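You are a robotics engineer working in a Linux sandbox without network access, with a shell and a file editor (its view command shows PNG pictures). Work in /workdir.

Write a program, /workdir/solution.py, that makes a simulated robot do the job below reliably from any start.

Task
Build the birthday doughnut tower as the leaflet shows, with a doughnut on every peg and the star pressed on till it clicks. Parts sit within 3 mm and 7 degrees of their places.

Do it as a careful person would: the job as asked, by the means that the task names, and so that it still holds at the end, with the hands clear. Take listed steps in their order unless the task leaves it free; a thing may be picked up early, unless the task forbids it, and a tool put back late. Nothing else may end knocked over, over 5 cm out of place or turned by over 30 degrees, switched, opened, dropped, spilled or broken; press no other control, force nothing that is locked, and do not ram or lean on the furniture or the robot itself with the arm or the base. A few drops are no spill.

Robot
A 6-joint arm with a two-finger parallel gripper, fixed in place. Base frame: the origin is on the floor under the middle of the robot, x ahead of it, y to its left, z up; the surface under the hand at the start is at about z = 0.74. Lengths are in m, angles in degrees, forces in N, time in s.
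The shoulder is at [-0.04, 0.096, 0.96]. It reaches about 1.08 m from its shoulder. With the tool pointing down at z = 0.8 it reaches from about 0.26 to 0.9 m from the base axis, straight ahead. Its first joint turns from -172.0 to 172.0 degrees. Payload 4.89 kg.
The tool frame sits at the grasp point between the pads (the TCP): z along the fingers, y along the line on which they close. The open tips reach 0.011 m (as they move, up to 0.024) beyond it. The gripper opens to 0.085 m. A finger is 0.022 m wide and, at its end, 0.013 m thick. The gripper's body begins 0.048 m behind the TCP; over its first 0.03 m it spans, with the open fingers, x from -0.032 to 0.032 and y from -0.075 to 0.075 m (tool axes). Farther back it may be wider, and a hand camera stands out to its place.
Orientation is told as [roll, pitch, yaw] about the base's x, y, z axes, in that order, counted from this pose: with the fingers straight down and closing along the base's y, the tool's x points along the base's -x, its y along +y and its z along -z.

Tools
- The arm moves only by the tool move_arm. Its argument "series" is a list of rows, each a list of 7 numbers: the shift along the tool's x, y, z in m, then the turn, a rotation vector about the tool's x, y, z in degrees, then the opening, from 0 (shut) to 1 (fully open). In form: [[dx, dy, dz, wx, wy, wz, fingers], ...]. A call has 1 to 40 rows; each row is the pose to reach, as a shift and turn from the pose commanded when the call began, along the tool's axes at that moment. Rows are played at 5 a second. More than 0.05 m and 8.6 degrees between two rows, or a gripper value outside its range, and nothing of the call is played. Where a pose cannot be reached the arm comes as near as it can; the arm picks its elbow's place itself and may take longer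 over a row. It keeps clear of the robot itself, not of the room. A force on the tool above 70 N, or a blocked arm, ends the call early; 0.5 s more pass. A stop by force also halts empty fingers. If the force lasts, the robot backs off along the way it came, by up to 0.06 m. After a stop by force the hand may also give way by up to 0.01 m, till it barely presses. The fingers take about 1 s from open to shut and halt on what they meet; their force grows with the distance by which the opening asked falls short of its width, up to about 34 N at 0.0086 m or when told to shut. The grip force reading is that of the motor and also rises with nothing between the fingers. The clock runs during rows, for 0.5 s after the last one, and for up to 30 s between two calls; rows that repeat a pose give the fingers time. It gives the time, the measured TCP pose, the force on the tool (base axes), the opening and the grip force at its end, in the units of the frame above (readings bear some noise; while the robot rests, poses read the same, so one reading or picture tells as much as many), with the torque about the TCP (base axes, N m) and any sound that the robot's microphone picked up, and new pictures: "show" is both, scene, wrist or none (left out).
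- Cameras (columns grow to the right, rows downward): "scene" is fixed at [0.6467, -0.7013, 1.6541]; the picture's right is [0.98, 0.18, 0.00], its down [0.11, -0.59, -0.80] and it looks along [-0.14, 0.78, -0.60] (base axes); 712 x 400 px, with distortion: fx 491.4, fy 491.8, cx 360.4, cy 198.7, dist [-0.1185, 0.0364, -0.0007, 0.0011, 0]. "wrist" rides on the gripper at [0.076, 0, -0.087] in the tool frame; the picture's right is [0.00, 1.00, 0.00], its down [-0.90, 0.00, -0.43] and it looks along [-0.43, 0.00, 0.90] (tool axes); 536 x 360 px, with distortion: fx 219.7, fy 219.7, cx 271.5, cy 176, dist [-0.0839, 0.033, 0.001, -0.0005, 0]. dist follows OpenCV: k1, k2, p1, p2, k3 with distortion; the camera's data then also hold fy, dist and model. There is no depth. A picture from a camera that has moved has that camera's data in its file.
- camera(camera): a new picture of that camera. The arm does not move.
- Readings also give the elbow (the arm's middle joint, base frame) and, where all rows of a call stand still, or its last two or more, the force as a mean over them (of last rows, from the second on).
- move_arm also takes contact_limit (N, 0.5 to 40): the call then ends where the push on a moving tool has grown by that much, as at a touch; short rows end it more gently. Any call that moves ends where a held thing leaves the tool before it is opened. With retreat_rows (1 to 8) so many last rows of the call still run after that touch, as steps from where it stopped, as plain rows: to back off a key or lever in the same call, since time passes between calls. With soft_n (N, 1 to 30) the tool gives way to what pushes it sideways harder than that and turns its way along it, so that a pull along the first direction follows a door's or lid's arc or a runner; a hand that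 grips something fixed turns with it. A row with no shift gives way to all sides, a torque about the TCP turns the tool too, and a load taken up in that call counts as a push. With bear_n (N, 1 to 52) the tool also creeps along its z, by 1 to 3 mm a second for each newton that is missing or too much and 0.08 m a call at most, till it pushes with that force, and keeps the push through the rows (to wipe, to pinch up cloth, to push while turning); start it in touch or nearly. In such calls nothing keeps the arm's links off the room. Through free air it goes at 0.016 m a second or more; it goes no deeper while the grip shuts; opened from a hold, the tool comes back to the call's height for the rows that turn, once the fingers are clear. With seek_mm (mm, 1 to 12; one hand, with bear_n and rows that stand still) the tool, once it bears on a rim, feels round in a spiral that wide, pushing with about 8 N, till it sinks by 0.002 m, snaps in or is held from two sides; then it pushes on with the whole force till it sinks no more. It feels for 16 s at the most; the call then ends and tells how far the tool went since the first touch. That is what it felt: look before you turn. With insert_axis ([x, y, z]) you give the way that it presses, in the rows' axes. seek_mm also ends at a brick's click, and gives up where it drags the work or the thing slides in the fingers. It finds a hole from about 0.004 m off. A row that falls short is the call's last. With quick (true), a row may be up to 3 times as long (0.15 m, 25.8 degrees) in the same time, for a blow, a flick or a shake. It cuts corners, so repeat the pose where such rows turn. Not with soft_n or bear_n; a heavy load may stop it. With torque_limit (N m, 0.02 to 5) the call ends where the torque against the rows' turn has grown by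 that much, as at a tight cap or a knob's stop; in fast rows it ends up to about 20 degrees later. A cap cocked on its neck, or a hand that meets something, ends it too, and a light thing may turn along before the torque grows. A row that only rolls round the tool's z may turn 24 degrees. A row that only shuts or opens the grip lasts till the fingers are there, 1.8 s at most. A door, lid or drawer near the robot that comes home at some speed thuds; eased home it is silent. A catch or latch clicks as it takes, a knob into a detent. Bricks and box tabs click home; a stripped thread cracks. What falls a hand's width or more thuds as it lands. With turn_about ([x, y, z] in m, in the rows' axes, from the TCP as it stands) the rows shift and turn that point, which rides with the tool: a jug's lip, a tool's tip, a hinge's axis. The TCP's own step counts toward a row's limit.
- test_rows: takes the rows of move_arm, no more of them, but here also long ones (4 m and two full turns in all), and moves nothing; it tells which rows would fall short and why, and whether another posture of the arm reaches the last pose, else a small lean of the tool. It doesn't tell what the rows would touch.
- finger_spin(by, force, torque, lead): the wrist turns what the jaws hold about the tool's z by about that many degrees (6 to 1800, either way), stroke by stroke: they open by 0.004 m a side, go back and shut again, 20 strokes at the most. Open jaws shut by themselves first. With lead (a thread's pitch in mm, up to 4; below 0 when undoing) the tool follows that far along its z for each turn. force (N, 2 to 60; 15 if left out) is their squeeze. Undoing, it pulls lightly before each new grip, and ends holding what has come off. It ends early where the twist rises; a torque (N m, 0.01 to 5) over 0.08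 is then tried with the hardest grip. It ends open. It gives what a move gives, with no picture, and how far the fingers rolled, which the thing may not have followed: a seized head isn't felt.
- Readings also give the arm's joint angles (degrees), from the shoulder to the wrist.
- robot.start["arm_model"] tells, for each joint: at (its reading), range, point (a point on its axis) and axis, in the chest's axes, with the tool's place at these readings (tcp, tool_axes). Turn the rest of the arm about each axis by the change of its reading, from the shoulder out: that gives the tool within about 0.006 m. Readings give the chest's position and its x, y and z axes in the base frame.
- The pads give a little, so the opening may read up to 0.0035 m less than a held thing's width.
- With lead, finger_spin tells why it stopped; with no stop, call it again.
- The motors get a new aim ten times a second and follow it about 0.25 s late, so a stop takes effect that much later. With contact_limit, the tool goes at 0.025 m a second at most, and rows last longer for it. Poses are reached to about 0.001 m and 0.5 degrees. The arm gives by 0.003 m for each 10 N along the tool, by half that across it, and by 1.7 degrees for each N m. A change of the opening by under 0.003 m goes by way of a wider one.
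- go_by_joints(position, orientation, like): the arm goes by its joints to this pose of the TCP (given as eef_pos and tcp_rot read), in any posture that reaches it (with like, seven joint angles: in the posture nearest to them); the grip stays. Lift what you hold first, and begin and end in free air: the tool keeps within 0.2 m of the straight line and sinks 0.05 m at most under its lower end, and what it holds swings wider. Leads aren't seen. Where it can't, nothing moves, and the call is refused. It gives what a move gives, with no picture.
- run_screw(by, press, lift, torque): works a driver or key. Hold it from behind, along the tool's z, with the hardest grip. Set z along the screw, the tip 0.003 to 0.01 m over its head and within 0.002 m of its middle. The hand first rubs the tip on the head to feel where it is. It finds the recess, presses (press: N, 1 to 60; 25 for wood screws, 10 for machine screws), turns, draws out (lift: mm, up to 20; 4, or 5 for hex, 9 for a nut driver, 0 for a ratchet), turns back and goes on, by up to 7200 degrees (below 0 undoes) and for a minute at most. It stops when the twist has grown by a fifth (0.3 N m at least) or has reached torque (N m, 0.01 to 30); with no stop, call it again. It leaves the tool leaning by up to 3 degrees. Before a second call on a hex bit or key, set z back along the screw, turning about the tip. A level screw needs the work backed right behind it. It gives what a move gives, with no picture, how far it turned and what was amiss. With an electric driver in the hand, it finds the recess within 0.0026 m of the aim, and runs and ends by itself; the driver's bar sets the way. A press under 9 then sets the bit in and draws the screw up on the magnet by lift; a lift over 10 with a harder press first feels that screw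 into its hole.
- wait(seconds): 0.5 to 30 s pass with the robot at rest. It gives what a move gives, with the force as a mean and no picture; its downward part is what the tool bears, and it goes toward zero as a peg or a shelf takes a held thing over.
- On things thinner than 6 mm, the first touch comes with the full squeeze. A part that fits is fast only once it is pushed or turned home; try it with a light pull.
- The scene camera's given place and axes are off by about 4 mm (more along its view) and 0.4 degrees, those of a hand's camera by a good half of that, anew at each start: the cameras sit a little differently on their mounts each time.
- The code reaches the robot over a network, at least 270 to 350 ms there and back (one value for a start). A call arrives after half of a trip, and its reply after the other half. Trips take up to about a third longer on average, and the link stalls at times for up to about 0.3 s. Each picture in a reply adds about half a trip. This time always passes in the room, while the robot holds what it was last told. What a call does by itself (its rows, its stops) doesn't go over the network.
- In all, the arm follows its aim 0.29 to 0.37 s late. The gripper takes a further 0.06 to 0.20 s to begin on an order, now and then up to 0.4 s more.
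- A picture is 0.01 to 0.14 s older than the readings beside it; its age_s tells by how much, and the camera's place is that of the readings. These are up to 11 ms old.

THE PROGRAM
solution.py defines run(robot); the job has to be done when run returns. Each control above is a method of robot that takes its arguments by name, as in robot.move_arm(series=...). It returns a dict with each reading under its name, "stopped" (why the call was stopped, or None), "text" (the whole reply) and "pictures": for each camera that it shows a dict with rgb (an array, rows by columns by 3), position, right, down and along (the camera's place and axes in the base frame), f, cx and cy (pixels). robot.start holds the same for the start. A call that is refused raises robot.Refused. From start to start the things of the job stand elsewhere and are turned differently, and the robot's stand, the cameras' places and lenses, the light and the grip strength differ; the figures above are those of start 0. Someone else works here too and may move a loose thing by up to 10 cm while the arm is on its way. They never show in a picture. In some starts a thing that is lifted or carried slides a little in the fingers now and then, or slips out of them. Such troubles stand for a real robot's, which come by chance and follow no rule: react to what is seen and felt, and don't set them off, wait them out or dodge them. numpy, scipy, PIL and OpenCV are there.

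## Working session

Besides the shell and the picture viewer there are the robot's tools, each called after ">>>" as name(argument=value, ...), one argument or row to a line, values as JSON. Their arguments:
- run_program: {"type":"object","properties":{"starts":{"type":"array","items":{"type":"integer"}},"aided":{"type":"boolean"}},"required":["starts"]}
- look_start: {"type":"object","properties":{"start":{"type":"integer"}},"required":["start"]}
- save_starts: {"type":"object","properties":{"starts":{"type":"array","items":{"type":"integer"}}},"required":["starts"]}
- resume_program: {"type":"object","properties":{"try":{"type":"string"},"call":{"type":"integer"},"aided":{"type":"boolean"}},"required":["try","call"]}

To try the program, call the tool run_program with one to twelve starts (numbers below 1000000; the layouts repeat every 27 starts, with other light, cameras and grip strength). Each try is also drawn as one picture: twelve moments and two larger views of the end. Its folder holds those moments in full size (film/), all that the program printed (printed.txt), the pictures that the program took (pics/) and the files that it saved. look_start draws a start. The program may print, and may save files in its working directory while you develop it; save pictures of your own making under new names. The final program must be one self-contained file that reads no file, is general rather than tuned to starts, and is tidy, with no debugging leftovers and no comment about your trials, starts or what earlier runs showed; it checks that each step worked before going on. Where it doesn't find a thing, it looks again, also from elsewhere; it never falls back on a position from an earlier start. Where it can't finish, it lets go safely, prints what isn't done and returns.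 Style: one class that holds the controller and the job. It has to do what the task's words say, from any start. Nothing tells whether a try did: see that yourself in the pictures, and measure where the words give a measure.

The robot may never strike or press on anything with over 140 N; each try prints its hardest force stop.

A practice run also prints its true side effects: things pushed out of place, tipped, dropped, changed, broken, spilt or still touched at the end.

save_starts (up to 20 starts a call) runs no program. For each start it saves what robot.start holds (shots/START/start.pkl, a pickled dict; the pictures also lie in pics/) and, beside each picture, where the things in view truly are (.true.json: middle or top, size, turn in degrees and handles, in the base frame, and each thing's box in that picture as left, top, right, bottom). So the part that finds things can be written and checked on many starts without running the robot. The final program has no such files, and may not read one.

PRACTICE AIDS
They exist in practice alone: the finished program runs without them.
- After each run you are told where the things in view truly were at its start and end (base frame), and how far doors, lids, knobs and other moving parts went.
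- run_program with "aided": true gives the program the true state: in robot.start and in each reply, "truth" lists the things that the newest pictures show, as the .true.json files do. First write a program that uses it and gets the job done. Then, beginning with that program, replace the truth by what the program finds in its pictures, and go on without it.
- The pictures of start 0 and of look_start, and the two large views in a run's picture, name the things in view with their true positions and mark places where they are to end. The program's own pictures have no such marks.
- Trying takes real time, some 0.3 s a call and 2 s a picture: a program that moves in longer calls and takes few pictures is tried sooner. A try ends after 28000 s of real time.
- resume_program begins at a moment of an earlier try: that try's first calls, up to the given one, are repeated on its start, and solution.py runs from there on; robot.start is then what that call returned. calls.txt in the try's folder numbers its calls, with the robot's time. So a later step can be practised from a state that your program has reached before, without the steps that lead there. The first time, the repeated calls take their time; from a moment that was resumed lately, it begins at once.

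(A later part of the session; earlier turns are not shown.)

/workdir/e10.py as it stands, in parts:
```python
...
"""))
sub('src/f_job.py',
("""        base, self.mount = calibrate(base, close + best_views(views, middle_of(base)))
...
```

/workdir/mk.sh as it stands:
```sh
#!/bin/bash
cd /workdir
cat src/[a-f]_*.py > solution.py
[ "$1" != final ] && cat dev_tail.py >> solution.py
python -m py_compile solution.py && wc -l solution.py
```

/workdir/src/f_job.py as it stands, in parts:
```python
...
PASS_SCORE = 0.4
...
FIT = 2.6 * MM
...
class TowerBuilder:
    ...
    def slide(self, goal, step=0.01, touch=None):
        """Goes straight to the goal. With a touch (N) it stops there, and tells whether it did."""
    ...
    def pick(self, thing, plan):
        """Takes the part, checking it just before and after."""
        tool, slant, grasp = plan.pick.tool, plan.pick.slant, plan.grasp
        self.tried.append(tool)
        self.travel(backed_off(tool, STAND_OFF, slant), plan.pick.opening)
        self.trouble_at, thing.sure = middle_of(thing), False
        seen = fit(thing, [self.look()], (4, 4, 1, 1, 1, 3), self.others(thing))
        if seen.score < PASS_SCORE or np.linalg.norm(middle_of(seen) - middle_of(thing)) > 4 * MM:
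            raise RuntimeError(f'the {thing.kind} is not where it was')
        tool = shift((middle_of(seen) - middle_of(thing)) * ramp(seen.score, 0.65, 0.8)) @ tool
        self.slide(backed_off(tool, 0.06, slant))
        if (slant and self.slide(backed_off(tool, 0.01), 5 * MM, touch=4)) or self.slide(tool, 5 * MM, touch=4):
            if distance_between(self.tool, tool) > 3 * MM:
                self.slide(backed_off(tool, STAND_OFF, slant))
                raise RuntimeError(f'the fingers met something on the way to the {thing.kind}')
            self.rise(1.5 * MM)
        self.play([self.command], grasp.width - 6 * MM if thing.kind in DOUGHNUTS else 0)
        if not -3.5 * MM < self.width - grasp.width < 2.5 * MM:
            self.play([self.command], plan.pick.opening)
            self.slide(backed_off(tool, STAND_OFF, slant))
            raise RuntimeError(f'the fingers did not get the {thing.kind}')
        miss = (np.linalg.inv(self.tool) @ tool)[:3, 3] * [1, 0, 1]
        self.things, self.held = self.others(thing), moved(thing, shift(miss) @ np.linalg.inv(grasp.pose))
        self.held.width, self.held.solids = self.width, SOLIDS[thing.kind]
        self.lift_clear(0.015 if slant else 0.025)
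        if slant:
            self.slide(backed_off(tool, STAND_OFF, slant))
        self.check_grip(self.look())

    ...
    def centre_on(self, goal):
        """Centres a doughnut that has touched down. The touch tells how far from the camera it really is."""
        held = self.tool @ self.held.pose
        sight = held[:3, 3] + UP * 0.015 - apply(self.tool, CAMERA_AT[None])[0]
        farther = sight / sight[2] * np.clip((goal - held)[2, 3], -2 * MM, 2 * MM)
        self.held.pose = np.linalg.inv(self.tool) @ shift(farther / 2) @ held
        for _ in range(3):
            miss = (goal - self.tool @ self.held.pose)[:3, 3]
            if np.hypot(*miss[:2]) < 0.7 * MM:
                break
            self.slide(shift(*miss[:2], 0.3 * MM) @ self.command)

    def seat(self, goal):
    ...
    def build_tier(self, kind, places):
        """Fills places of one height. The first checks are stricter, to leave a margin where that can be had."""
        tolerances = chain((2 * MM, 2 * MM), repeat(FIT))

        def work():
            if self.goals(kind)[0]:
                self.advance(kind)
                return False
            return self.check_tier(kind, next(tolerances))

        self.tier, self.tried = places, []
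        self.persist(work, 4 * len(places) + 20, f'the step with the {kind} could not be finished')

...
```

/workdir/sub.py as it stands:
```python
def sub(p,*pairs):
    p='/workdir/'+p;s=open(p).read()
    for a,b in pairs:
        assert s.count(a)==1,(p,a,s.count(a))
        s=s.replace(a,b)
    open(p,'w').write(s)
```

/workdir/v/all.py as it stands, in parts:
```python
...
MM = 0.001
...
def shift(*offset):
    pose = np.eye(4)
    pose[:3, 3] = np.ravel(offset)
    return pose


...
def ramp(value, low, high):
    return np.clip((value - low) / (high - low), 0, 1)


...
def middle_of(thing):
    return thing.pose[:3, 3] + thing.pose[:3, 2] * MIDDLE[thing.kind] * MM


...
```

```bash
cd /workdir; cat src/c_vision.py
```

```text
# ---------------------------------------------------------------- pictures
# A view holds an undistorted, white-balanced picture, the camera's pose and lens, and a mask of the hand.

# For each paint, a mix of red, green and blue that is higher inside the outline than outside.
EDGE_MIX = {'gold': (0.55, 0, -1), 'plate': (0, 0, 1), 'red': (0.5, -1, 0), 'dough': (0.8, 0, -1),
            'chocolate': (0.3, -0.8, -0.3), 'pink': (0.6, -1, 0.3), 'white': (-0.3, 0.3, 0.6)}
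# A pale part in shadow is darker than its ground; such an edge counts for this much.
SHADED = 0.5


def make_view(shot, gain, mount, tool, opening):
    lens = np.array([[shot['f'], 0, shot['cx']], [0, shot.get('fy', shot['f']), shot['cy']], [0, 0, 1]])
    ideal = np.array([[shot['f'], 0, shot['cx']], [0, shot['f'], shot['cy']], [0, 0, 1]])
    source = cv2.initUndistortRectifyMap(lens, np.array(shot.get('dist', [0.0] * 5)), None, ideal,
                                         shot['rgb'].shape[1::-1], cv2.CV_32FC2)[0]
    rgb = cv2.remap(shot['rgb'].astype(np.float32), source, None, cv2.INTER_CUBIC).clip(0, 255) * gain
    axes = Rotation.from_matrix(np.transpose([shot['right'], shot['down'], shot['along']]))
    given = shift(shot['position']) @ turn(axes.as_rotvec(degrees=True))
    view = Record(rgb=rgb, given=given, pose=given @ mount, focal=shot['f'], centre=ideal[:2, 2], tool=tool,
                  clear=np.pad(np.ones(np.subtract(rgb.shape[:2], 10), np.float32), 5), tints={}, layers={})
    mask_out(view, [apply(tool, corners) for corners in finger_corners(round(opening / MM))])
    return view


def mask_out(view, point_sets):
    for points in point_sets:
        corners = silhouette(view, points).corners.round().astype(np.int32)
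        cv2.fillConvexPoly(view.clear, corners, 0)
        cv2.polylines(view.clear, [corners], True, 0, 4)


def white_balance(views):
    """The gains that make the table's grey neutral, at a fixed brightness."""
    pixels = np.vstack([view.rgb[:200:4, ::4].reshape(-1, 3) for view in views])
    low, high = np.percentile(pixels.mean(1), (40, 90))
    pixels = pixels[(pixels.mean(1) > low) & (pixels.mean(1) < high)]
    return np.float32(170 / np.median(pixels.mean(1)) / np.median(pixels / pixels.mean(1, keepdims=True), axis=0))


def project(view, points):
    local = (points - view.pose[:3, 3]) @ view.pose[:3, :3]
    return local[..., :2] / np.maximum(local[..., 2:], 1e-3) * view.focal + view.centre


def sample(image, pixels, outside=0.0):
    """The image's values at pixels (rows, columns, 2)."""
    return cv2.remap(image, pixels.astype(np.float32), None, cv2.INTER_LINEAR, borderValue=outside)


def tint(view, paint):
    """How much each pixel looks like a paint, from 0 to 1."""
    if paint not in view.tints:
        red, green, blue = cv2.split(view.rgb)
        warm, yellow = (red - green) / (red + green + 12), (green - blue) / (green + blue + 12)
        view.tints[paint] = {
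            'gold': lambda: ramp(yellow - 0.6 * warm, 0.17, 0.31) * ramp(warm, -0.02, 0.04),
            'red': lambda: ramp(warm, 0.3, 0.48) * ramp(yellow, -0.12, -0.06) * ramp(red, 30, 55),
            'pink': lambda: ramp(warm, 0.08, 0.2) * ramp(-yellow, 0, 0.06) * ramp(red / (blue + 1), 1.0, 1.2),
            'chocolate': lambda: ramp(warm, 0.03, 0.12) * ramp(-green, -85, -60) * ramp(yellow, -0.04, 0.02),
            'dough': lambda: ramp(warm, 0.07, 0.12) * ramp(yellow, 0.12, 0.22) * ramp(green / (red + 1), 0.55, 0.63),
            'white': lambda: ramp(green, 40, 80) * ramp(-abs(warm), -0.1, -0.06) * ramp(-abs(yellow), -0.2, -0.12),
            'plate': lambda: ramp(green, 30, 60) * ramp(-abs(warm), -0.1, -0.06) * ramp(-abs(yellow), -0.15, -0.09),
        }[paint]().astype(np.float32)
    return view.tints[paint]


def layers(view, paint):
    """Two channels: the paint's edge mix, and how well a pixel suits the inside of its outline."""
    if paint not in view.layers:
        view.layers[paint] = cv2.merge([view.rgb @ np.float32(EDGE_MIX[paint]), tint(view, paint)])
    return view.layers[paint]


def silhouette(view, points):
    """The order of the points on their outline in the picture, its corners and outward normals."""
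    pixels = project(view, points)
    order = cv2.convexHull(pixels.astype(np.float32), returnPoints=False).ravel()
    corners = pixels[order]
    sides = np.roll(corners, -1, 0) - corners
    lengths = np.maximum(np.hypot(*sides.T), 1e-9)
    return Record(order=order, corners=corners, lengths=lengths, normals=sides[:, ::-1] * [1, -1] / lengths[:, None],
                  low=corners.min(0) - 2, high=corners.max(0) + 2, height=points[:, 2].mean())


def silhouettes(view, things):
    shapes = []
    for thing in things:
        if (middle_of(thing) - view.pose[:3, 3]) @ view.pose[:3, 2] > 0.03:
            for piece in thing.solids:
                shapes.append(silhouette(view, apply(thing.pose, piece.points)))
                shapes[-1].paint = piece.paint
    return shapes


def outline(view, thing, blockers=(), spacing=2.5):
    """Points on the thing's visible outline, by paint: {paint: (points, normals in the picture)}."""
    shapes, found = silhouettes(view, [thing]), {}
    for piece, shape in zip(thing.solids, shapes):
        ends = np.r_[0, np.cumsum(shape.lengths)]
        steps = np.arange(0.5, ends[-1] + 0.5, max(spacing, ends[-1] * spacing / 400)).clip(max=ends[-1] - 1e-9)
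        side = np.searchsorted(ends, steps, 'right') - 1
        share = ((steps - ends[side]) / shape.lengths[side])[:, None]
        first, second = piece.points[shape.order[side]], piece.points[np.roll(shape.order, -1)[side]]
        points = apply(thing.pose, first + (second - first) * share)
        pixels = project(view, points)
        seen = sample(view.clear, pixels[None])[0] > 0.99
        for other in (*shapes, *blockers):
            hides = other.paint == shape.paint or other.height > shape.height - 4 * MM
            if other is not shape and hides and (other.low < shape.high).all() and (shape.low < other.high).all():
                seen &= (pixels @ other.normals.T - (other.corners * other.normals).sum(1)).max(1) > 1.5
        if seen.any():
            found.setdefault(piece.paint, []).append((points[seen], shape.normals[side][seen]))
    return {paint: tuple(map(np.vstack, zip(*parts))) for paint, parts in found.items()}


def find_edges(view, paint, pixels, normals, reach):
    """Where the paint's edge lies along each normal (pixels), and how clear it is (0 to 1)."""
    steps = np.arange(-reach - 2.5, reach + 2.51, 0.25)
    strips = sample(layers(view, paint), pixels[:, None] + normals[:, None] * steps[:, None])
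    steps, drop = steps[10:-10], (strips[:, 7:-13, 0] - strips[:, 13:-7, 0])
    suits = np.maximum(strips[:, :-20, 1], strips[:, 4:-16, 1])
    if paint in ('plate', 'white'):
        drop = np.maximum(drop, -SHADED * drop)
    else:
        suits *= 1 - 0.7 * np.minimum(strips[:, 20:, 1], strips[:, 18:-2, 1])
    peaks = np.zeros_like(drop)
    peaks[:, 1:-1] = drop[:, 1:-1] * ((drop[:, 1:-1] >= drop[:, 2:]) & (drop[:, 1:-1] >= drop[:, :-2]))
    best = (np.sqrt(np.maximum(peaks, 0)) * (0.3 + suits) / (1 + 0.5 * (steps / reach) ** 2)).argmax(1)
    rows = np.arange(len(best))
    crest = np.maximum(drop - 0.7 * drop[rows, best, None], 0) * (abs(steps - steps[best, None]) < 1.1) + 1e-9
    return crest @ steps / crest.sum(1), ramp(peaks[rows, best], 2, 8) * (0.3 + 0.7 * suits[rows, best])


def edge_equations(view, thing, blockers, reach):
    """For each point of the outline: its miss, its weight, and how motions of thing and camera change the miss."""
    equations = [np.empty((0, 14))]
    for paint, (points, normals) in outline(view, thing, blockers).items():
        miss, weight = find_edges(view, paint, project(view, points), normals, reach)
        local = (points - view.pose[:3, 3]) @ view.pose[:3, :3]
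        slope = np.c_[normals, -(normals * local[:, :2]).sum(1) / local[:, 2]] * view.focal / local[:, 2:]
        push = slope @ view.pose[:3, :3].T
        equations.append(np.c_[miss, weight, push * MM, np.radians(np.cross(points - middle_of(thing), push)),
                               -slope * MM, -np.radians(np.cross(local, slope))])
    return np.vstack(equations)


def solve_edges(equations, columns, leeway, so_far, reach):
    """The step (mm, degrees) that best meets the edges, held back by each freedom's leeway."""
    miss, step = equations[:, 0], np.zeros(len(leeway))
    spring = 1 / np.square(leeway)
    for width in (reach, reach / 2, reach / 3, reach / 4):
        weight = equations[:, 1] / (1 + ((miss - columns @ step) / width) ** 2) ** 2
        weighted = columns.T * weight
        step = np.linalg.solve(weighted @ columns + np.diag(spring), weighted @ miss - spring * so_far)
    return step


def nudged(thing, step, axes=np.eye(3)):
    centre = middle_of(thing)
    return moved(thing, shift(centre + axes @ step[:3] * MM) @ turn(axes @ step[3:6]) @ shift(-centre) @ thing.pose)


def fit(thing, views, leeway, others=(), axes=np.eye(3), reaches=(5, 3, 2, 2)):
    """A copy of the thing, drawn onto the edges in the views. Leeway is in mm and degrees, along and about the axes.

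    Its score is the share of the visible outline that the pictures bear out.
    """
    blockers, total = [silhouettes(view, others) for view in views], np.zeros(6)
    for reach in reaches:
        equations = np.vstack([np.empty((0, 14)),
                               *[edge_equations(view, thing, hiding, reach) for view, hiding in zip(views, blockers)]])
        columns = np.c_[equations[:, 2:5] @ axes, equations[:, 5:8] @ axes]
        step = solve_edges(equations, columns, np.maximum(leeway, 1e-3), total, reach)
        thing, total = nudged(thing, step, axes), total + step
    tolerance = np.maximum(np.linalg.norm(equations[:, 2:5], axis=1), 0.9)
    support = equations[:, 1] * ramp(-abs(equations[:, 0] - columns @ step) / tolerance, -1.6, -0.8)
    thing.score = support.sum() / max(len(support), 15)
    return thing


def best_offset(thing, offsets, views):
    """Among shifts of the thing, the one whose outline best parts its paint from the ground."""
    total, count = np.zeros(len(offsets)), 1
    for view in views:
        gap = max(1.4, 2.5 * MM * view.focal / np.linalg.norm(middle_of(thing) - view.pose[:3, 3]))
        for paint, (points, normals) in outline(view, thing, spacing=2 * gap).items():
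            pixels = project(view, points + offsets[:, None])
            inner, outer = (sample(layers(view, paint), pixels + side * gap * normals) for side in (-1, 1))
            total += (np.clip((inner[..., 0] - outer[..., 0]) / 25, -1, 1) * inner[..., 1]).sum(1)
            count += len(points)
    thing = moved(thing, shift(offsets[total.argmax()]) @ thing.pose)
    thing.score = total.max() / max(count, 12)
    return thing


@lru_cache(maxsize=None)
def resting_turns(kind, tumbled):
    """The ways in which a part stands; if tumbled, also those in which it leans or lies."""
    yaws = {'base': range(0, 45, 5), 'middle plate': range(0, 90, 10), 'star': range(0, 180, 15),
            'long pillar': range(0, 90, 15), 'short pillar': range(0, 90, 15)}.get(kind, (0,))
    turns = [turn(0, 0, yaw) for yaw in yaws]
    leans = {'long pillar': (90,), 'short pillar': (70, 90, 110), 'top plate': (20, 116), 'star': (100,),
             **dict.fromkeys(DOUGHNUTS, (25, 50, 80))}.get(kind, ())
    if tumbled:
        turns += [turn(0, 0, yaw) @ turn(lean, 0, 0)
                  for lean in leans for yaw in range(0, 360, 15 if lean > 60 else 30)]
    return turns


def icing_match(doughnut, views):
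    """How well the faces in view show the doughnut's icing on its top and bare dough underneath."""
    total, weights = 0.0, 1e-6
    for view in views:
        sight = view.pose[:3, 3] - middle_of(doughnut)
        facing = sight @ doughnut.pose[:3, 2] / np.linalg.norm(sight)
        ring = np.array([heading(a) * radius + UP * (21 if facing > 0 else 1)
                         for a in range(0, 360, 30) for radius in (13, 16, 19, 22)]) * MM
        pixels = project(view, apply(doughnut.pose, ring))[None]
        weight = sample(view.clear, pixels) * facing ** 2
        total += (sample(tint(view, doughnut.kind if facing > 0 else 'dough'), pixels) * weight).sum()
        weights += weight.sum()
    return total / weights


def settle(thing, views, others=(), leeway=5):
    """The thing fitted with all freedoms; it stays level unless the views speak against that."""
    best = fit(thing, views, np.multiply((1, 1, 1, 2, 2, 2), leeway), others)
    if tilt_of(best.pose) < 20:
        level = fit(moved(best, upright(best.pose)), views, np.multiply((1, 1, 1, 0, 0, 2), leeway), others)
        if tilt_of(best.pose) < 3 or level.score > best.score - 0.04:
            best = level
    if thing.kind in DOUGHNUTS:
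        best.score *= ramp(icing_match(best, views), 0.08, 0.35)
    best.score *= ramp(corners_of(best)[:, 2].min() - TABLE_Z, -0.012, -0.004)
    return best


def search(kind, seed, views, others=(), tumbled=True):
    """The best pose of a part whose middle is near the seed."""
    across = np.arange(-15, 16, 3) * MM
    offsets, trials = block(across, across, np.arange(-8, 9, 4) * MM), []
    for rotation in resting_turns(kind, tumbled):
        thing = make_thing(kind, shift(seed) @ rotation @ shift(0, 0, -MIDDLE[kind] * MM))
        thing.pose[2, 3] += max(0, TABLE_Z + 8 * MM - corners_of(thing)[:, 2].min())
        trials.append(best_offset(thing, offsets, views))
    trials.sort(key=lambda trial: -trial.score)
    best = max((fit(trial, views, (5, 5, 5, 10, 10, 10), others) for trial in trials[:9]), key=lambda one: one.score)
    if kind in DOUGHNUTS and tumbled:
        flipped = moved(best, best.pose @ shift(0, 0, 23 * MM) @ turn(180, 0, 0))
        if icing_match(flipped, views) > icing_match(best, views) + 0.2:
            best = flipped
    return settle(best, views, others)


def find_in_hand(held, view):
    """The held part as the view shows it. It stays midway between the pads, and can only sink or pivot there."""
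    jaws = view.tool[:3, 1]
    level = np.cross(UP, jaws) / np.linalg.norm(np.cross(UP, jaws))
    axes = np.c_[level, jaws, np.cross(level, jaws)]
    leeway = (0.15, 1, 2, 0.2, 0.5, 3 if held.kind == 'middle plate' else 0.2)
    trials = [fit(nudged(held, np.array([0, 0, sunk, 0, 0, 0]), axes), [view], leeway, axes=axes, reaches=(4, 3, 2))
              for sunk in range(0, max(LONG_SLIDE.get(held.kind, 0), 12) + 1, 3)]
    seen = max(trials, key=lambda one: one.score - min(20 * np.linalg.norm(middle_of(one) - middle_of(held)), 0.15))
    return moved(seen, shift(jaws * (jaws @ (middle_of(held) - middle_of(seen)))) @ seen.pose)


def find_again(tower, views):
    """The best pose of a tower that was pushed along the table."""
    def spun(thing, angles, steps):
        offsets = block(steps * MM, steps * MM, (0,))
        trials = [best_offset(moved(thing, thing.pose @ turn(0, 0, angle)), offsets, views) for angle in angles]
        return sorted(trials, key=lambda trial: -trial.score)

    rough = spun(tower, range(-24, 25, 8), np.arange(-120, 121, 4))[0]
    closer = spun(rough, range(-90, 90, 3), np.arange(-6, 7, 3))[:6]
    trials = [fit(trial, views, (5, 5, 0, 0, 0, 3)) for trial in closer]
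    return max(trials, key=lambda one: one.score - abs(wrap(yaw_of(one.pose) - yaw_of(tower.pose))) / 3000)
```

```bash
cd /workdir; for f in chk.py t29.py t43.py t46.py t47.py t48.py t49.py t50.py lib.py; do echo "=== $f"; cat $f; done
```

```text
final_a built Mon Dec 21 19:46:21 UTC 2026: route drift, reach(), weighted standoff correction
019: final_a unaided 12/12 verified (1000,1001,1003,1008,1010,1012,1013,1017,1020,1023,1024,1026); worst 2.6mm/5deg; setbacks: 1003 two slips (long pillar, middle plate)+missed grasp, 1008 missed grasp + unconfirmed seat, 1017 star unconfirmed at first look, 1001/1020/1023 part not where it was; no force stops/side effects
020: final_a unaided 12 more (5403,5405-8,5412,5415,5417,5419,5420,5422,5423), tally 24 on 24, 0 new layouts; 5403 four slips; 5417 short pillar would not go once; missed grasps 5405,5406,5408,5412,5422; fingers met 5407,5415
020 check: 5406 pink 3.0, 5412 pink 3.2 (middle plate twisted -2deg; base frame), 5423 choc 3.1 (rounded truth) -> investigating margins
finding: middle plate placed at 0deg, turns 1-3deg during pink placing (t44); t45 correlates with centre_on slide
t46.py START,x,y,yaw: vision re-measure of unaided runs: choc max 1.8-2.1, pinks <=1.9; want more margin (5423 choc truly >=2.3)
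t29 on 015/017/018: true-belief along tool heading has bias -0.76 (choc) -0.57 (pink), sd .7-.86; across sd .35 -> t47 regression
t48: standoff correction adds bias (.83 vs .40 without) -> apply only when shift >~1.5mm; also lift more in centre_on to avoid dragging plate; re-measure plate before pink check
=== chk.py
import sys,numpy as np
# line: start | base x y yaw | square parts x y yaw ... | choc xy ... | pink xy ... | white xy ...
for l in sys.stdin:
    if not l.strip(): continue
    s,b,sq,c,p,w=[np.array(x.split(),float) for x in l.split('|')]
    R=lambda r,a0,n:b[:2]+r*np.array([[np.cos(a),np.sin(a)] for a in np.radians(b[2]+a0+np.arange(n)*360/n)])
    def off(P,Q):
        D=np.linalg.norm(P.reshape(-1,1,2)-Q,axis=2); assert len(set(D.argmin(1)))==len(D); return D.min(1).max()
    sq=sq.reshape(-1,3)
    print(int(s[0]),'stand %.1f mm %.0f deg'%(np.linalg.norm(sq[:,:2]-b[:2],axis=1).max(),abs((sq[:,2]-b[2]+45)%90-45).max()),'choc(%d) %.1f'%(len(c)/2,off(c,R(90,22.5,8))),'pink(%d) %.1f'%(len(p)/2,off(p,R(53,45,4))),'white %.1f'%np.linalg.norm(w-b[:2]) if len(w) else '')
=== t29.py
from lib import *
import re
rows=[]
for d in sorted(glob.glob('runs/%s_*'%(sys.argv[1] if len(sys.argv)>1 else '01[34]'))):
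    r=Run(d[5:]); L=open(d+'/dev.txt').read().split('\n'); st=r.state['things']; base=st[0]
    last={}
    for n in r.log:
        if r.log[n]['pictures'] and n>30:
            for t in r.truth(n):
                if kind_of(t) in ('base','middle plate','top plate'): last.setdefault(kind_of(t),[]).append((n,t))
    tb=last['base'][-1][1]; berr=(base.pose[:2,3]-tb['centre'][:2])*1000
    b=r.builder(max(r.snaps))
    if len(b.built())<15: continue
    for i,l in enumerate(L):
        m=re.match(r' *(\d+) .*centred after \d+ \[(.*?)\]',l)
        if not m: continue
        n=int(m[1]); belief=np.array(m[2].split(),float); tool=toolpose(r.log[n])
        m2=re.match(r' *(\d+) .*sits \w+ (\w+) (\d) \[(.*?)\]',L[i+1])
        if not m2: continue
        kind,place=m2[2],int(m2[3]); P=b.place_pose(kind,place)
        seen=[re.match(r'.*sits \w+ %s %d \[(.*?)\]'%(kind,place),x) for x in L[i+2:]]; seen=[np.array(x[1].split(),float) for x in seen if x]
        seen=P[:3,:3]@seen[0]
        k=int(m2[1]); T=[t for nn in range(k,min(k+40,len(r.log))) if r.log[nn]['pictures'] for t in r.truth(nn) if kind_of(t)==kind and np.linalg.norm(t['centre']-P[:3,3]-UP*.0115)<.008]
        true=(T[0]['centre']-P[:3,3])*1000 if T else np.full(3,np.nan)
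        R=tool[:2,:2]; ax=heading(yaw_of(tool@FINGERS_DOWN))[:2]; R=np.c_[ax,[-ax[1],ax[0]]]
        rows.append((DOUGHNUTS.index(kind),*belief[:2]@R,*seen[:2]@R,*true[:2]@R,*berr@R,*belief[:2],*seen[:2],*true[:2],*berr))
A=np.array(rows)
for k,kind in enumerate(DOUGHNUTS):
    a=A[A[:,0]==k]; print(kind,len(a),'with truth',np.isfinite(a[:,5]).sum())
    for name,o in (('tool',1),('world',9)):
        be,se,tr,ba=(a[:,o+2*j:o+2*j+2] for j in range(4))
        f=lambda x:'%s±%s'%(np.nanmean(x,0),np.nanstd(x,0))
        print('  ',name,'belief',f(be),'seen',f(se),'true-goal',f(tr),'true-belief',f(tr-be),'seen-true',f(se-tr),'baseerr',f(ba))
    e=np.hypot(*(a[:,13:15]+a[:,15:17]).T); print('   true radial (vs rounded base)',np.nanpercentile(e,(50,90,99,100)),'seen radial',np.percentile(np.hypot(*a[:,3:5].T),(50,90,99,100)))
=== t43.py
import glob,sys,os,json,cv2,numpy as np
T=[]
for d in sorted(glob.glob('runs/%s_start*'%sys.argv[1])):
    P=sorted(glob.glob(d+'/pics/*_wrist.png'),key=lambda f:int(os.path.basename(f).split('_')[0]))[-3:]
    # the most oblique of the last three views
    def ob(f):
        j=json.load(open(f[:-4]+'.json')); return j['along'][2]
    f=max(P,key=ob); im=cv2.imread(f); h,w=im.shape[:2]
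    im=cv2.resize(im[50:290,w//2-120:w//2+120],None,fx=1.35,fy=1.35,interpolation=cv2.INTER_CUBIC); cv2.putText(im,d.split('start')[1],(4,20),0,.7,(0,255,0),2); T.append(im)
T+=[T[0]*0]*(-len(T)%4)
cv2.imwrite('v/a.png',np.vstack([np.hstack(T[i:i+4]) for i in range(0,len(T),4)]))
=== t46.py
# relative measurement in the run's own check pictures: doughnuts against the base and against the middle plate
from lib import *
def load(d):
    P=sorted(glob.glob(d+'/pics/*_wrist.png'),key=lambda f:int(os.path.basename(f).split('_')[0])); V=[]
    for f in P:
        c=json.load(open(f[:-4]+'.json')); c['rgb']=cv2.imread(f)[...,::-1].copy(); V.append(c)
    return V
def measure(d,x,y,yaw):
    S=load(d); view=lambda c,g=np.ones(3,np.float32),m=np.eye(4):mk({'pictures':{'wrist':c}},g,m)
    gain=white_balance([view(c) for c in S[1:9]]); base=make_thing('base',shift(x,y,TABLE_Z)@turn(0,0,yaw))
    first=[view(c,gain) for c in S[:14]]; near=best_views(first,middle_of(base),8)
    for _ in range(2): b0,mount=calibrate(base,near)
    V=[view(c,gain,mount) for c in S]
    def aimed(v,z): return np.linalg.norm(project(v,np.array([[x,y,z]]))[0]-v.centre)<14
    out=[]
    for kind,z,pegs in (('chocolate',.7675,BASE_PEGS),('pink',.8255,MIDDLE_PEGS)):
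        idx=[i for i in range(14,len(V)-2) if all(aimed(v,z) for v in V[i:i+3])]
        trip=[V[i:i+3] for i in idx]
        def parts(frame): return [make_thing(kind,frame@shift((p+UP*(16 if kind=='chocolate' else 6))*MM)) for p in pegs]
        frame=b0.pose if kind=='chocolate' else b0.pose@shift(0,0,.068)
        good=[t for t in trip if min(fit(q,t,(2,2,1,0,0,0)).score for q in parts(frame))>.45]
        vs=good[-1]; D=parts(frame); D=[fit(q,vs,(3,3,2,0,0,0),[o for o in D if o is not q]) for q in D]
        f=lambda F:max(np.hypot(*(q.pose-p.pose)[:2,3]) for q,p in zip(D,parts(F)))*1000
        plate=make_thing('middle plate',frame)
        B=fit(b0,vs,(3,3,.01,0,0,.2 if kind=='pink' else 2),D+([plate] if kind=='pink' else []))
        if kind=='chocolate': out.append('choc vs base %.1f'%f(B.pose))
        else:
            M=fit(plate,vs,(3,3,1,0,0,3),D); out.append('pink vs plate %.1f, vs base %.1f, plate twist %.1f'%(f(M.pose),f(B.pose),wrap(yaw_of(M.pose)-yaw_of(b0.pose),90)))
    print(d,'base yaw %.2f'%yaw_of(b0.pose),*out,sep=' | ',flush=True)
for a in sys.argv[1:]:
    s,x,y,yaw=a.split(','); measure(glob.glob('runs/*_start'+s)[-1],int(x)*MM,int(y)*MM,float(yaw))
=== t47.py
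from lib import *
import re
rows=[]
for ri,d in enumerate(sorted(glob.glob('runs/%s_*'%sys.argv[1]))):
    r=Run(d[5:]); L=open(d+'/dev.txt').read().split('\n'); b=r.builder(max(r.snaps))
    if len(b.built())<15: continue
    for i,l in enumerate(L):
        m=re.match(r' *(\d+) .*centred after (\d+) \[(.*?)\]',l)
        m2=m and re.match(r' *(\d+) .*sits \w+ (\w+) (\d) \[(.*?)\]',L[i+1])
        if not m2: continue
        n,k=int(m[1]),int(m[2]); kind,place=m2[2],int(m2[3]); P=b.place_pose(kind,place); belief=np.array(m[3].split(),float)
        tool=toolpose(r.log[n]); touch=toolpose(r.log[n-k]); n0=max(x for x in r.snaps if x<n); n1=int(m2[1])
        T=[t for nn in range(n1,min(n1+40,len(r.log))) if r.log[nn]['pictures'] for t in r.truth(nn) if kind_of(t)==kind and np.linalg.norm(t['centre']-P[:3,3]-UP*.0115)<.008]
        if not T: continue
        true=T[0]['centre']-UP*.0115; ax=heading(yaw_of(tool@FINGERS_DOWN))
        H=r.snaps[n1-(n1-n0)]['held']   # before the hover fit
        h=float(re.search(r'N: (\S+)',L[i-1])[1])
        G=[x for x in L[max(0,i-8):i] if ' grip ' in x]
        ge=[re.search(r'ERR \[(.*?)\]',x) for x in G[-1:]]; ge=np.array(ge[0][1].split(),float) if ge and ge[0] else np.full(3,np.nan)
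        gd=np.array([re.search(r' d \[(.*?)\]',x)[1].split() for x in G[-2:]],float).sum(0)
        mid=(np.linalg.inv(tool)@np.r_[true+UP*.0115,1])[:3]*1000
        seen=P[:3,:3]@np.array(m2[4].split(),float)
        rows.append((ri,DOUGHNUTS.index(kind),((true-P[:3,3])*1000-belief)@ax,h,gd[0],gd[2],ge[0],ge[2],180-tilt_of(tool),mid[0],mid[2],seen@ax,(true-P[:3,3])@ax*1000,(tool-touch)[:3,3]@ax*1000,*r.state['mount'][:3,3]*1000,*rotvec_of(r.state['mount'])))
A=np.array(rows); np.save('v/dn.npy',A)
names='run kind err h gdx gdz gex gez tilt midx midz seen true mv mx my mz rx ry rz'.split()
for k in (0,1):
    a=A[A[:,1]==k]; print(DOUGHNUTS[k],len(a))
    rm=np.array([a[a[:,0]==i,2].mean() for i in a[:,0]]); print(' err %.2f between %.2f within %.2f'%(a[:,2].mean(),rm.std(),(a[:,2]-rm).std()))
    for j in range(3,len(names)):
        ok=np.isfinite(a[:,j]); print('  %5s mean %.2f sd %.2f corr %.2f slope %.2f'%(names[j],a[ok,j].mean(),a[ok,j].std(),np.corrcoef(a[ok,j],a[ok,2])[0,1],np.polyfit(a[ok,j],a[ok,2],1)[0]))
=== t48.py
from lib import *
import re
rows=[]
for ri,d in enumerate(sorted(glob.glob('runs/%s_*'%sys.argv[1]))):
    r=Run(d[5:]); L=open(d+'/dev.txt').read().split('\n'); b=r.builder(max(r.snaps))
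    if len(b.built())<15: continue
    for i,l in enumerate(L):
        m=re.match(r' *(\d+) .*centred after (\d+) \[(.*?)\]',l)
        m2=m and re.match(r' *(\d+) .*sits \w+ (\w+) (\d) \[(.*?)\]',L[i+1])
        if not m2: continue
        n=int(m[1]); kind,place=m2[2],int(m2[3]); P=b.place_pose(kind,place); belief=np.array(m[3].split(),float)
        tool=toolpose(r.log[n]); n1=int(m2[1])
        T=[t for nn in range(n1,min(n1+40,len(r.log))) if r.log[nn]['pictures'] for t in r.truth(nn) if kind_of(t)==kind and np.linalg.norm(t['centre']-P[:3,3]-UP*.0115)<.008]
        if not T: continue
        true=T[0]['centre']-UP*.0115; ax=heading(yaw_of(tool@FINGERS_DOWN))
        S=[re.match(r' *(\d+) .*standoff score (\S+) \[(.*?)\] ERR \[(.*?)\]',x) for x in L[max(0,i-10):i]]; S=[s for s in S if s]
        if not S: continue
        s=S[-1]; px=heading(yaw_of(toolpose(r.log[int(s[1])])@FINGERS_DOWN)); dd,e=(np.array(s[j].split(),float) for j in (3,4))
        if np.hypot(*dd[:2])>1.9: continue
        B=[t for nn in r.log if r.log[nn]['pictures'] and nn<n for t in r.truth(nn) if kind_of(t)=='base'][-1]
        berr=(b.things[0].pose[:3,3]-B['centre'])*1000
        rows.append((ri,DOUGHNUTS.index(kind),((true-P[:3,3])*1000-belief+berr)@ax,dd@px,dd[2],(e-dd)@px,e@px,float(re.search(r'N: (\S+)',L[i-1])[1]),float(s[2])))
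A=np.array(rows)
for k in (0,1):
    a=A[A[:,1]==k]; print(DOUGHNUTS[k],len(a),'cols err d dz before after h score: mean',a[:,2:].mean(0),'sd',a[:,2:].std(0))
    for w in (0,.3,.5,.7,1):
        e=a[:,2]+(1-w)*a[:,3]; print('   weight',w,'mean %.2f sd %.2f rms %.2f'%(e.mean(),e.std(),np.sqrt((e**2).mean())))
    X=np.c_[np.ones(len(a)),a[:,[3,4,7]]]; c=np.linalg.lstsq(X,a[:,2],rcond=None)[0]; print('   regression 1,d,dz,h',c,'resid %.2f'%(a[:,2]-X@c).std())
=== t49.py
from lib import *
import re
rows=[]
for ri,d in enumerate(sorted(glob.glob('runs/%s_*'%sys.argv[1]))):
    r=Run(d[5:]); L=open(d+'/dev.txt').read().split('\n'); b=r.builder(max(r.snaps))
    if len(b.built())<15: continue
    for i,l in enumerate(L):
        m=re.match(r' *(\d+) .*centred after (\d+) \[(.*?)\]',l)
        m2=m and re.match(r' *(\d+) .*sits \w+ (chocolate) (\d) \[(.*?)\]',L[i+1])
        if not m2: continue
        n=int(m[1]); kind,place=m2[2],int(m2[3]); P=b.place_pose(kind,place); belief=np.array(m[3].split(),float)
        tool=toolpose(r.log[n]); n1=int(m2[1])
        T=[t for nn in range(n1,len(r.log)) if r.log[nn]['pictures'] for t in r.truth(nn) if kind_of(t)==kind and np.linalg.norm(t['centre']-P[:3,3]-UP*.0115)<.008]
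        if not T: continue
        B=[t for nn in r.log if r.log[nn]['pictures'] and nn<n for t in r.truth(nn) if kind_of(t)=='base'][-1]
        berr=(b.things[0].pose[:3,3]-B['centre'])*1000; ax=heading(yaw_of(tool@FINGERS_DOWN))[:2]; R=np.c_[ax,[-ax[1],ax[0]]]
        e0,e1=(((t['centre']-P[:3,3])*1000+berr)[:2] for t in (T[0],T[-1]))
        seen=[re.match(r'.*sits \w+ %s %d \[(.*?)\]'%(kind,place),x) for x in L[i+2:]]; seen=(P[:3,:3]@[np.array(x[1].split(),float) for x in seen if x][0])[:2]
        rows.append((int(d.split('start')[1]),n,np.hypot(*e1),*e1@R,*(e1-e0)@R,*belief[:2]@R,*berr[:2]@R,*seen@R,180-tilt_of(tool)))
A=np.array(rows); np.set_printoptions(precision=1)
print('start n |e| e(2) later(2) belief(2) berr(2) seen(2) tilt'); print(A[np.argsort(-A[:,2])[:12]]); print(A[:,2:].mean(0),A[:,2:].std(0)); print(A[A[:,0]==50])
=== t50.py
from lib import *
import re
rows=[]
for d in sorted(glob.glob('runs/01[78]_*')):
    r=Run(d[5:]); L=open(d+'/dev.txt').read().split('\n'); S=sorted(r.snaps)
    if len(r.builder(S[-1]).built())<15: continue
    row=[]
    for kind in ('long pillar','chocolate'):
        N=[int(l.split()[0]) for i,l in enumerate(L[2:],2) if ' sits ' in l and kind in l and ' tower ' in L[i-1] and ' tower ' in L[i-2]]
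        n=N[0]; b=r.builder(n); V=[r.view(k) for k in S[S.index(n)-2:S.index(n)+1]]; base=b.things[0]
        B=[t for nn in r.log if r.log[nn]['pictures'] and nn<=n for t in r.truth(nn) if kind_of(t)=='base'][-1]
        row+=[*(base.pose[:2,3]-B['centre'][:2])*1000]
        for lee in ((2,2,0,0,0,2),(2,2,2,0,0,2)):
            f=fit(base,V,lee,b.others(base)); row+=[*(f.pose[:2,3]-B['centre'][:2])*1000]
        row+=[wrap(yaw_of(f.pose)-yaw_of(base.pose),90)]
    rows.append(row)
A=np.array(rows)
for o in (0,7):
    a,f,g=A[:,o:o+2],A[:,o+2:o+4],A[:,o+4:o+6]; rms=lambda x:np.sqrt((x**2).mean(0))
    print('first',a.mean(0),rms(a),'refit',f.mean(0),rms(f),'half',rms((a+f)/2),'| z free',g.mean(0),rms(g),'half',rms((a+g)/2),'dyaw',A[:,o+6].std())
=== lib.py
import glob,pickle,time,sys,json,os
exec(compile(''.join(open(f).read() for f in sorted(glob.glob('/workdir/src/[a-f]_*.py'))),'/workdir/v/all.py','exec'))
open('/workdir/v/all.py','w').write(''.join(open(f).read() for f in sorted(glob.glob('/workdir/src/[a-f]_*.py'))))
from geo import truth
np.set_printoptions(precision=2,suppress=True,linewidth=160)
def toolpose(o):
    H=shift(o['eef_pos']); H[:3,:3]=Rotation.from_euler('xyz',o['tcp_rot'],degrees=True).as_matrix(); return H@FINGERS_DOWN
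def mk(o,gain=np.ones(3,np.float32),mount=np.eye(4)):
    c=o['pictures']['wrist']
    if 'eef_pos' in o: T=toolpose(o)
    else:
        P=shift(c['position']);P[:3,:3]=np.array([c['right'],c['down'],c['along']]).T
        T=P@np.linalg.inv(shift(CAMERA_AT)@turn(0,-25.5,0)@turn(0,0,90))
    return make_view(c,gain,mount,T,o.get('width',.085))
def draw(v,things,size=None,at=None,z=3,others=()):
    im=cv2.resize((v.rgb*(.75+.25*v.clear[...,None])).clip(0,255).astype(np.uint8)[...,::-1],None,fx=z,fy=z,interpolation=cv2.INTER_CUBIC)
    for t in things:
        for p,(P,N) in outline(v,t,silhouettes(v,others)).items():
            for q in project(v,P): cv2.circle(im,tuple(((q+.5)*z-.5).round().astype(int)),1,(0,255,0),-1)
    if size:
        c=(project(v,middle_of(things[0]) if at is None else at)+.5)*z
        im=cv2.getRectSubPix(im,(size,size),tuple(map(float,c)))
    return im
def sheet(T,n,name='v/a.png'):
    T=list(T)+[T[0]*0]*(-len(T)%n);cv2.imwrite('/workdir/'+name,np.vstack([np.hstack(T[i:i+n]) for i in range(0,len(T),n)]))
def log6(s): return pickle.load(open(f'/workdir/runs/006_start{s}/log.pkl','rb'))['log']
NAME={'round tower base':'base','star topper':'star'}
def kind_of(t): return NAME.get(t['name'],t['name'].replace(' doughnut',''))
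def cmp(f,T):
    c=[t for t in T if kind_of(t)==f.kind]
    if not c: return None
    h=np.vstack([p.points for p in SOLIDS[f.kind]])[:,2].max()
    ctr=f.pose[:3,3]+f.pose[:3,2]*h/2
    t=min(c,key=lambda t:np.linalg.norm(ctr-t['centre']))
    return (ctr-t['centre'])*1000,tilt_of(f.pose),t['tilt'],wrap(yaw_of(f.pose)-t['yaw'],90)
def chartpic(b,views):
    ch=b.chart;im=blend(ch,.748,views,lambda v:v.rgb,8).clip(0,255).astype(np.uint8)[...,::-1].copy()
    im[b.relief>.01]=(0,200,200)
    px=lambda P:((P[:,:2]-ch.origin)/ch.cell).round().astype(np.int32)
    for s in b.room[:-1]: cv2.polylines(im,[cv2.convexHull(px(s.points))],True,(255,0,0),1)
    for t in b.things:
        cv2.polylines(im,[cv2.convexHull(px(corners_of(t)))],True,(0,255,0) if t.score>.55 else (0,0,255),1)
    cv2.polylines(im,[px(apply(b.table,np.array([[0,-1.,0],[0,1,0]])))],False,(0,0,255),1)
    M=cv2.getRotationMatrix2D((360,360),-45,1);return cv2.warpAffine(im,M,(720,720))[220:620][::-1]
class Run:
    def __init__(s,name):
        s.dir=f'/workdir/runs/{name}'; d=pickle.load(open(s.dir+'/dev.pkl','rb')); s.log,s.snaps,s.state=d['log'],d['snaps'],d['state']
        s.pic=dict(zip([n for n,o in s.log.items() if 'wrist' in o['pictures']][::-1],sorted(glob.glob(s.dir+'/pics/*_wrist.png'),key=lambda f:-int(os.path.basename(f).split('_')[0]))))
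    def view(s,n):
        o=s.log[n]; c=dict(o['pictures']['wrist']); c['rgb']=cv2.imread(s.pic[n])[...,::-1].copy()
        v=make_view(c,s.state['gain'],s.state['mount'],toolpose(o),o['width']); v.n=n; return v
    def truth(s,n):
        t=s.log[n].get('truth',[]); return t['things'] if isinstance(t,dict) else t
    def builder(s,n):
        b=TowerBuilder.__new__(TowerBuilder); vars(b).update(s.state); vars(b).update(s.snaps[n]); b.tried=[]
        b.things=[moved(t,t.pose) for t in b.things]; b.held=b.held and moved(b.held,b.held.pose)
        for t in b.things+([b.held] if b.held else []): t.solids=SOLIDS[t.kind]
        return b
```

```bash
cd /workdir; cat t44.py; cat t45.py; grep -h "centred after" runs/01[78]_*/dev.txt | awk '{print $6}' | sort | uniq -c; python t29.py '01[78]'
```

```text
from lib import *
for d in sorted(glob.glob('runs/01[78]_start*')):
    r=Run(d[5:]); seq=[]; by=None
    for n in sorted(r.log):
        if not r.log[n].get('pictures'): continue
        T={kind_of(t):t for t in r.truth(n)}
        if 'base' in T: by=T['base']['yaw']
        t=T.get('middle plate')
        if t and abs(t['centre'][2]-.821)<.002:
            s=r.snaps.get(n); st=s and [x.kind for x in s['things'] if x.place is not None]
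            y=wrap(t['yaw']-by,90)
            if not seq or seq[-1][1]!=y: seq.append((n,y,st and st[-1]))
    L=[l for l in open(d+'/dev.txt') if 'sits' in l and 'middle plate' in l]
    print(d[9:],seq,[l.split('yaw')[1].split()[0] for l in L])
print(t)
from lib import *
import re
rows=[]
for d in sorted(glob.glob('runs/018_start*')):
    r=Run(d[5:]); L=open(d+'/dev.txt').read().split('\n')
    for i,l in enumerate(L):
        m=re.match(r' *(\d+) .*centred after (\d+)',l)
        if not m or ' pink ' not in L[i+1]: continue
        n,k=int(m[1]),int(m[2]); n0=max(x for x in r.snaps if x<n); n1=min(x for x in r.snaps if x>n)
        ys=[]
        for nn in (n0,n1):
            b=r.builder(nn); v=r.view(nn); p=[t for t in b.things if t.kind=='middle plate'][0]
            f=fit(p,[v],(2,2,.01,0,0,3),b.others(p)+b.in_hand(v)); ys.append(wrap(yaw_of(f.pose)-yaw_of(p.pose),90))
        T=toolpose(r.log[n-k]); rad=(T-p.pose)[:3,3]*[1,1,0]; h=r.builder(n0).held; rad=((T@h.pose)-p.pose)[:3,3]*[1,1,0]; rad/=np.linalg.norm(rad); tan=np.cross(UP,rad)
        mv=(toolpose(r.log[n])-T)[:3,3]*1000; pre=(T-toolpose(r.log[n-k-1]))[:3,3]*1000
        rows.append((int(d.split('start')[1]),n,k,*ys,ys[1]-ys[0],mv@tan,mv@rad,mv[2],pre@tan,180-tilt_of(T),T[:3,1]@tan,r.log[n-k]['wrist_force'][2]))
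A=np.array(rows); print('start n k y0 y1 dy  tan rad z pretan tilt jaws.tan Fz'); print(A[np.argsort(-abs(A[:,5]))[:16]])
print(np.corrcoef(A[:,5:].T)[0], A[:,5:].mean(0), A[:,5:].std(0))
n=int(A[0,1]); r=Run('018_start%d'%A[0,0])
for k in range(n-2,n+3): print(k,np.array(r.log[k]['eef_pos'])*1000,r.log[k]['tcp_rot'],r.log[k]['stopped'],r.log[k]['wrist_force'],len(r.log[k]['args']['series']))
    163 0
    121 1
     32 2
     18 3
chocolate 188 with truth 188
   tool belief [0.01 0.04]±[0.34 0.31] seen [-0.7   0.18]±[0.53 0.61] true-goal [-0.73  0.09]±[0.72 0.42] true-belief [-0.74  0.05]±[0.68 0.32] seen-true [0.03 0.09]±[0.67 0.58] baseerr [-0.12  0.13]±[0.66 0.6 ]
   world belief [-0.03  0.  ]±[0.34 0.31] seen [-0.55 -0.09]±[0.66 0.66] true-goal [-0.52 -0.2 ]±[0.7  0.66] true-belief [-0.49 -0.2 ]±[0.67 0.62] seen-true [-0.04  0.11]±[0.65 0.61] baseerr [-0.22  0.11]±[0.58 0.65]
   true radial (vs rounded base) [1.21 1.92 2.43 2.53] seen radial [0.98 1.56 2.15 2.48]
pink 95 with truth 76
   tool belief [ 0.05 -0.04]±[0.29 0.33] seen [-0.41  0.08]±[0.7  0.77] true-goal [-0.48 -0.  ]±[0.86 0.47] true-belief [-0.52  0.05]±[0.91 0.39] seen-true [0.1  0.01]±[0.8  0.71] baseerr [-0.02  0.21]±[0.68 0.56]
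   world belief [0.05 0.06]±[0.29 0.32] seen [-0.21 -0.28]±[0.69 0.81] true-goal [-0.13 -0.36]±[0.74 0.7 ] true-belief [-0.2  -0.41]±[0.71 0.73] seen-true [-0.01  0.1 ]±[0.76 0.75] baseerr [-0.21  0.13]±[0.58 0.65]
   true radial (vs rounded base) [0.88 1.54 2.79 3.04] seen radial [0.89 1.48 3.47 3.54]
white 47 with truth 3
   tool belief [ 0.05 -0.03]±[0.31 0.3 ] seen [-0.53  0.28]±[0.42 0.6 ] true-goal [-1.39  0.03]±[0.68 0.12] true-belief [-1.51  0.13]±[0.48 0.28] seen-true [0.56 0.39]±[0.13 0.35] baseerr [-0.14  0.21]±[0.68 0.56]
   world belief [ 0.06 -0.01]±[0.3  0.32] seen [-0.6 -0. ]±[0.51 0.53] true-goal [-1.28 -0.52]±[0.67 0.18] true-belief [-1.45 -0.48]±[0.51 0.13] seen-true [0.38 0.58]±[0.22 0.28] baseerr [-0.23  0.13]±[0.58 0.66]
   true radial (vs rounded base) [1.25 2.02 2.2  2.22] seen radial [0.82 1.34 1.84 2.11]
```

```bash
cd /workdir; cp -r src v/src_final_a; python - <<'E'
from sub import sub
sub('src/f_job.py',
("""        if seen.score < PASS_SCORE or np.linalg.norm(middle_of(seen) - middle_of(thing)) > 4 * MM:
            raise RuntimeError(f'the {thing.kind} is not where it was')
        tool = shift((middle_of(seen) - middle_of(thing)) * ramp(seen.score, 0.65, 0.8)) @ tool
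""",
"""        offset = middle_of(seen) - middle_of(thing)
        if seen.score < PASS_SCORE or np.linalg.norm(offset) > 4 * MM:
            raise RuntimeError(f'the {thing.kind} is not where it was')
        # One view is less exact than the three that the plan rests on, so only a clear shift is followed.
        tool = shift(offset * ramp(np.hypot(*offset[:2]), 1.2 * MM, 2 * MM) * ramp(seen.score, 0.65, 0.8)) @ tool
"""),
("""        for _ in range(3):
            miss = (goal - self.tool @ self.held.pose)[:3, 3]
            if np.hypot(*miss[:2]) < 0.7 * MM:
                break
            self.slide(shift(*miss[:2], 0.3 * MM) @ self.command)
""",
"""        for lift in (1.2 * MM, 0.3 * MM, 0.3 * MM):
            miss = (goal - self.tool @ self.held.pose)[:3, 3]
            if np.hypot(*miss[:2]) < 0.7 * MM:
                break
            self.slide(shift(*miss[:2], lift) @ self.command)
"""),
("chain((2 * MM, 2 * MM), repeat(FIT))","chain((1.6 * MM, 1.8 * MM, 2 * MM), repeat(FIT))"),
)
E
./mk.sh; python t44.py | cut -c1-260 | head -30
```

```text
1721 solution.py
start29 [(246, 0.0, 'middle plate'), (328, 1.0, 'pink'), (412, 0.0, 'top plate')] ['-0.0', '-0.1']
start30 [(244, 0.0, 'middle plate')] ['0.1', '-0.1']
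start31 [(258, 0.0, 'middle plate'), (457, -1.0, 'white')] ['-0.3', '-0.2']
start32 [(274, 0.0, 'middle plate'), (298, 1.0, 'pink'), (335, 0.0, 'pink')] ['0.3', '0.1']
start33 [(257, 0.0, 'middle plate'), (279, -1.0, 'pink')] ['0.3', '0.2']
start34 [(236, 0.0, 'middle plate'), (452, 1.0, 'top plate')] ['0.1', '-0.0']
start35 [(271, 0.0, 'middle plate')] ['0.1', '0.1']
start36 [] []
start52 [(242, 0.0, 'middle plate'), (263, -1.0, 'pink')] ['0.0', '-0.1']
start67 [(248, -1.0, 'middle plate'), (271, 0.0, 'pink')] ['-0.2', '-0.3']
start68 [(284, 0.0, 'middle plate'), (306, -1.0, 'pink'), (321, 0.0, 'pink'), (342, -1.0, 'pink')] ['-0.1', '-0.2']
start82 [(288, 0.0, 'middle plate'), (348, -1.0, 'pink')] ['0.2', '0.1']
start117 [(251, 0.0, 'middle plate'), (278, -1.0, 'pink'), (294, 0.0, 'pink')] ['-0.1', '-0.3']
start37 [(235, 0.0, 'middle plate'), (257, -1.0, 'pink'), (294, 0.0, 'pink'), (318, -1.0, 'pink')] ['-0.2', '-0.3']
start39 [(270, 0.0, 'middle plate'), (316, 1.0, 'pink'), (450, 0.0, 'top plate')] ['0.2', '0.1']
start43 [(251, 0.0, 'middle plate'), (310, -1.0, 'pink'), (327, -2.0, 'pink'), (440, -3.0, 'top plate')] ['0.2', '-0.1']
start46 [(242, 0.0, 'middle plate'), (278, -1.0, 'pink')] ['-0.2', '-0.3']
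start47 [(266, 0.0, 'middle plate'), (290, 1.0, 'pink'), (305, 0.0, 'pink')] ['-0.3', '-0.4']
start49 [(234, 0.0, 'middle plate')] ['-0.0', '-0.1']
start50 [(233, 0.0, 'middle plate')] ['0.0', '-0.1']
start53 [(235, 0.0, 'middle plate'), (257, -1.0, 'pink'), (405, 0.0, 'top plate')] ['0.2', '0.2']
start56 [(258, 0.0, 'middle plate'), (280, -1.0, 'pink'), (337, 0.0, 'pink'), (428, -1.0, 'top plate'), (451, 0.0, 'white')] ['-0.1', '-0.2']
start63 [(264, 0.0, 'middle plate'), (405, -1.0, 'top plate')] ['-0.2', '-0.3']
start90 [(260, 0.0, 'middle plate')] ['-0.1', '-0.2']
{'name': 'middle plate', 'centre': [0.544, 0.341, 0.821], 'size': [0.166, 0.166, 0.026], 'yaw': -44.0, 'tilt': 0, 'foot_top_z': [0.808, 0.834]}
```

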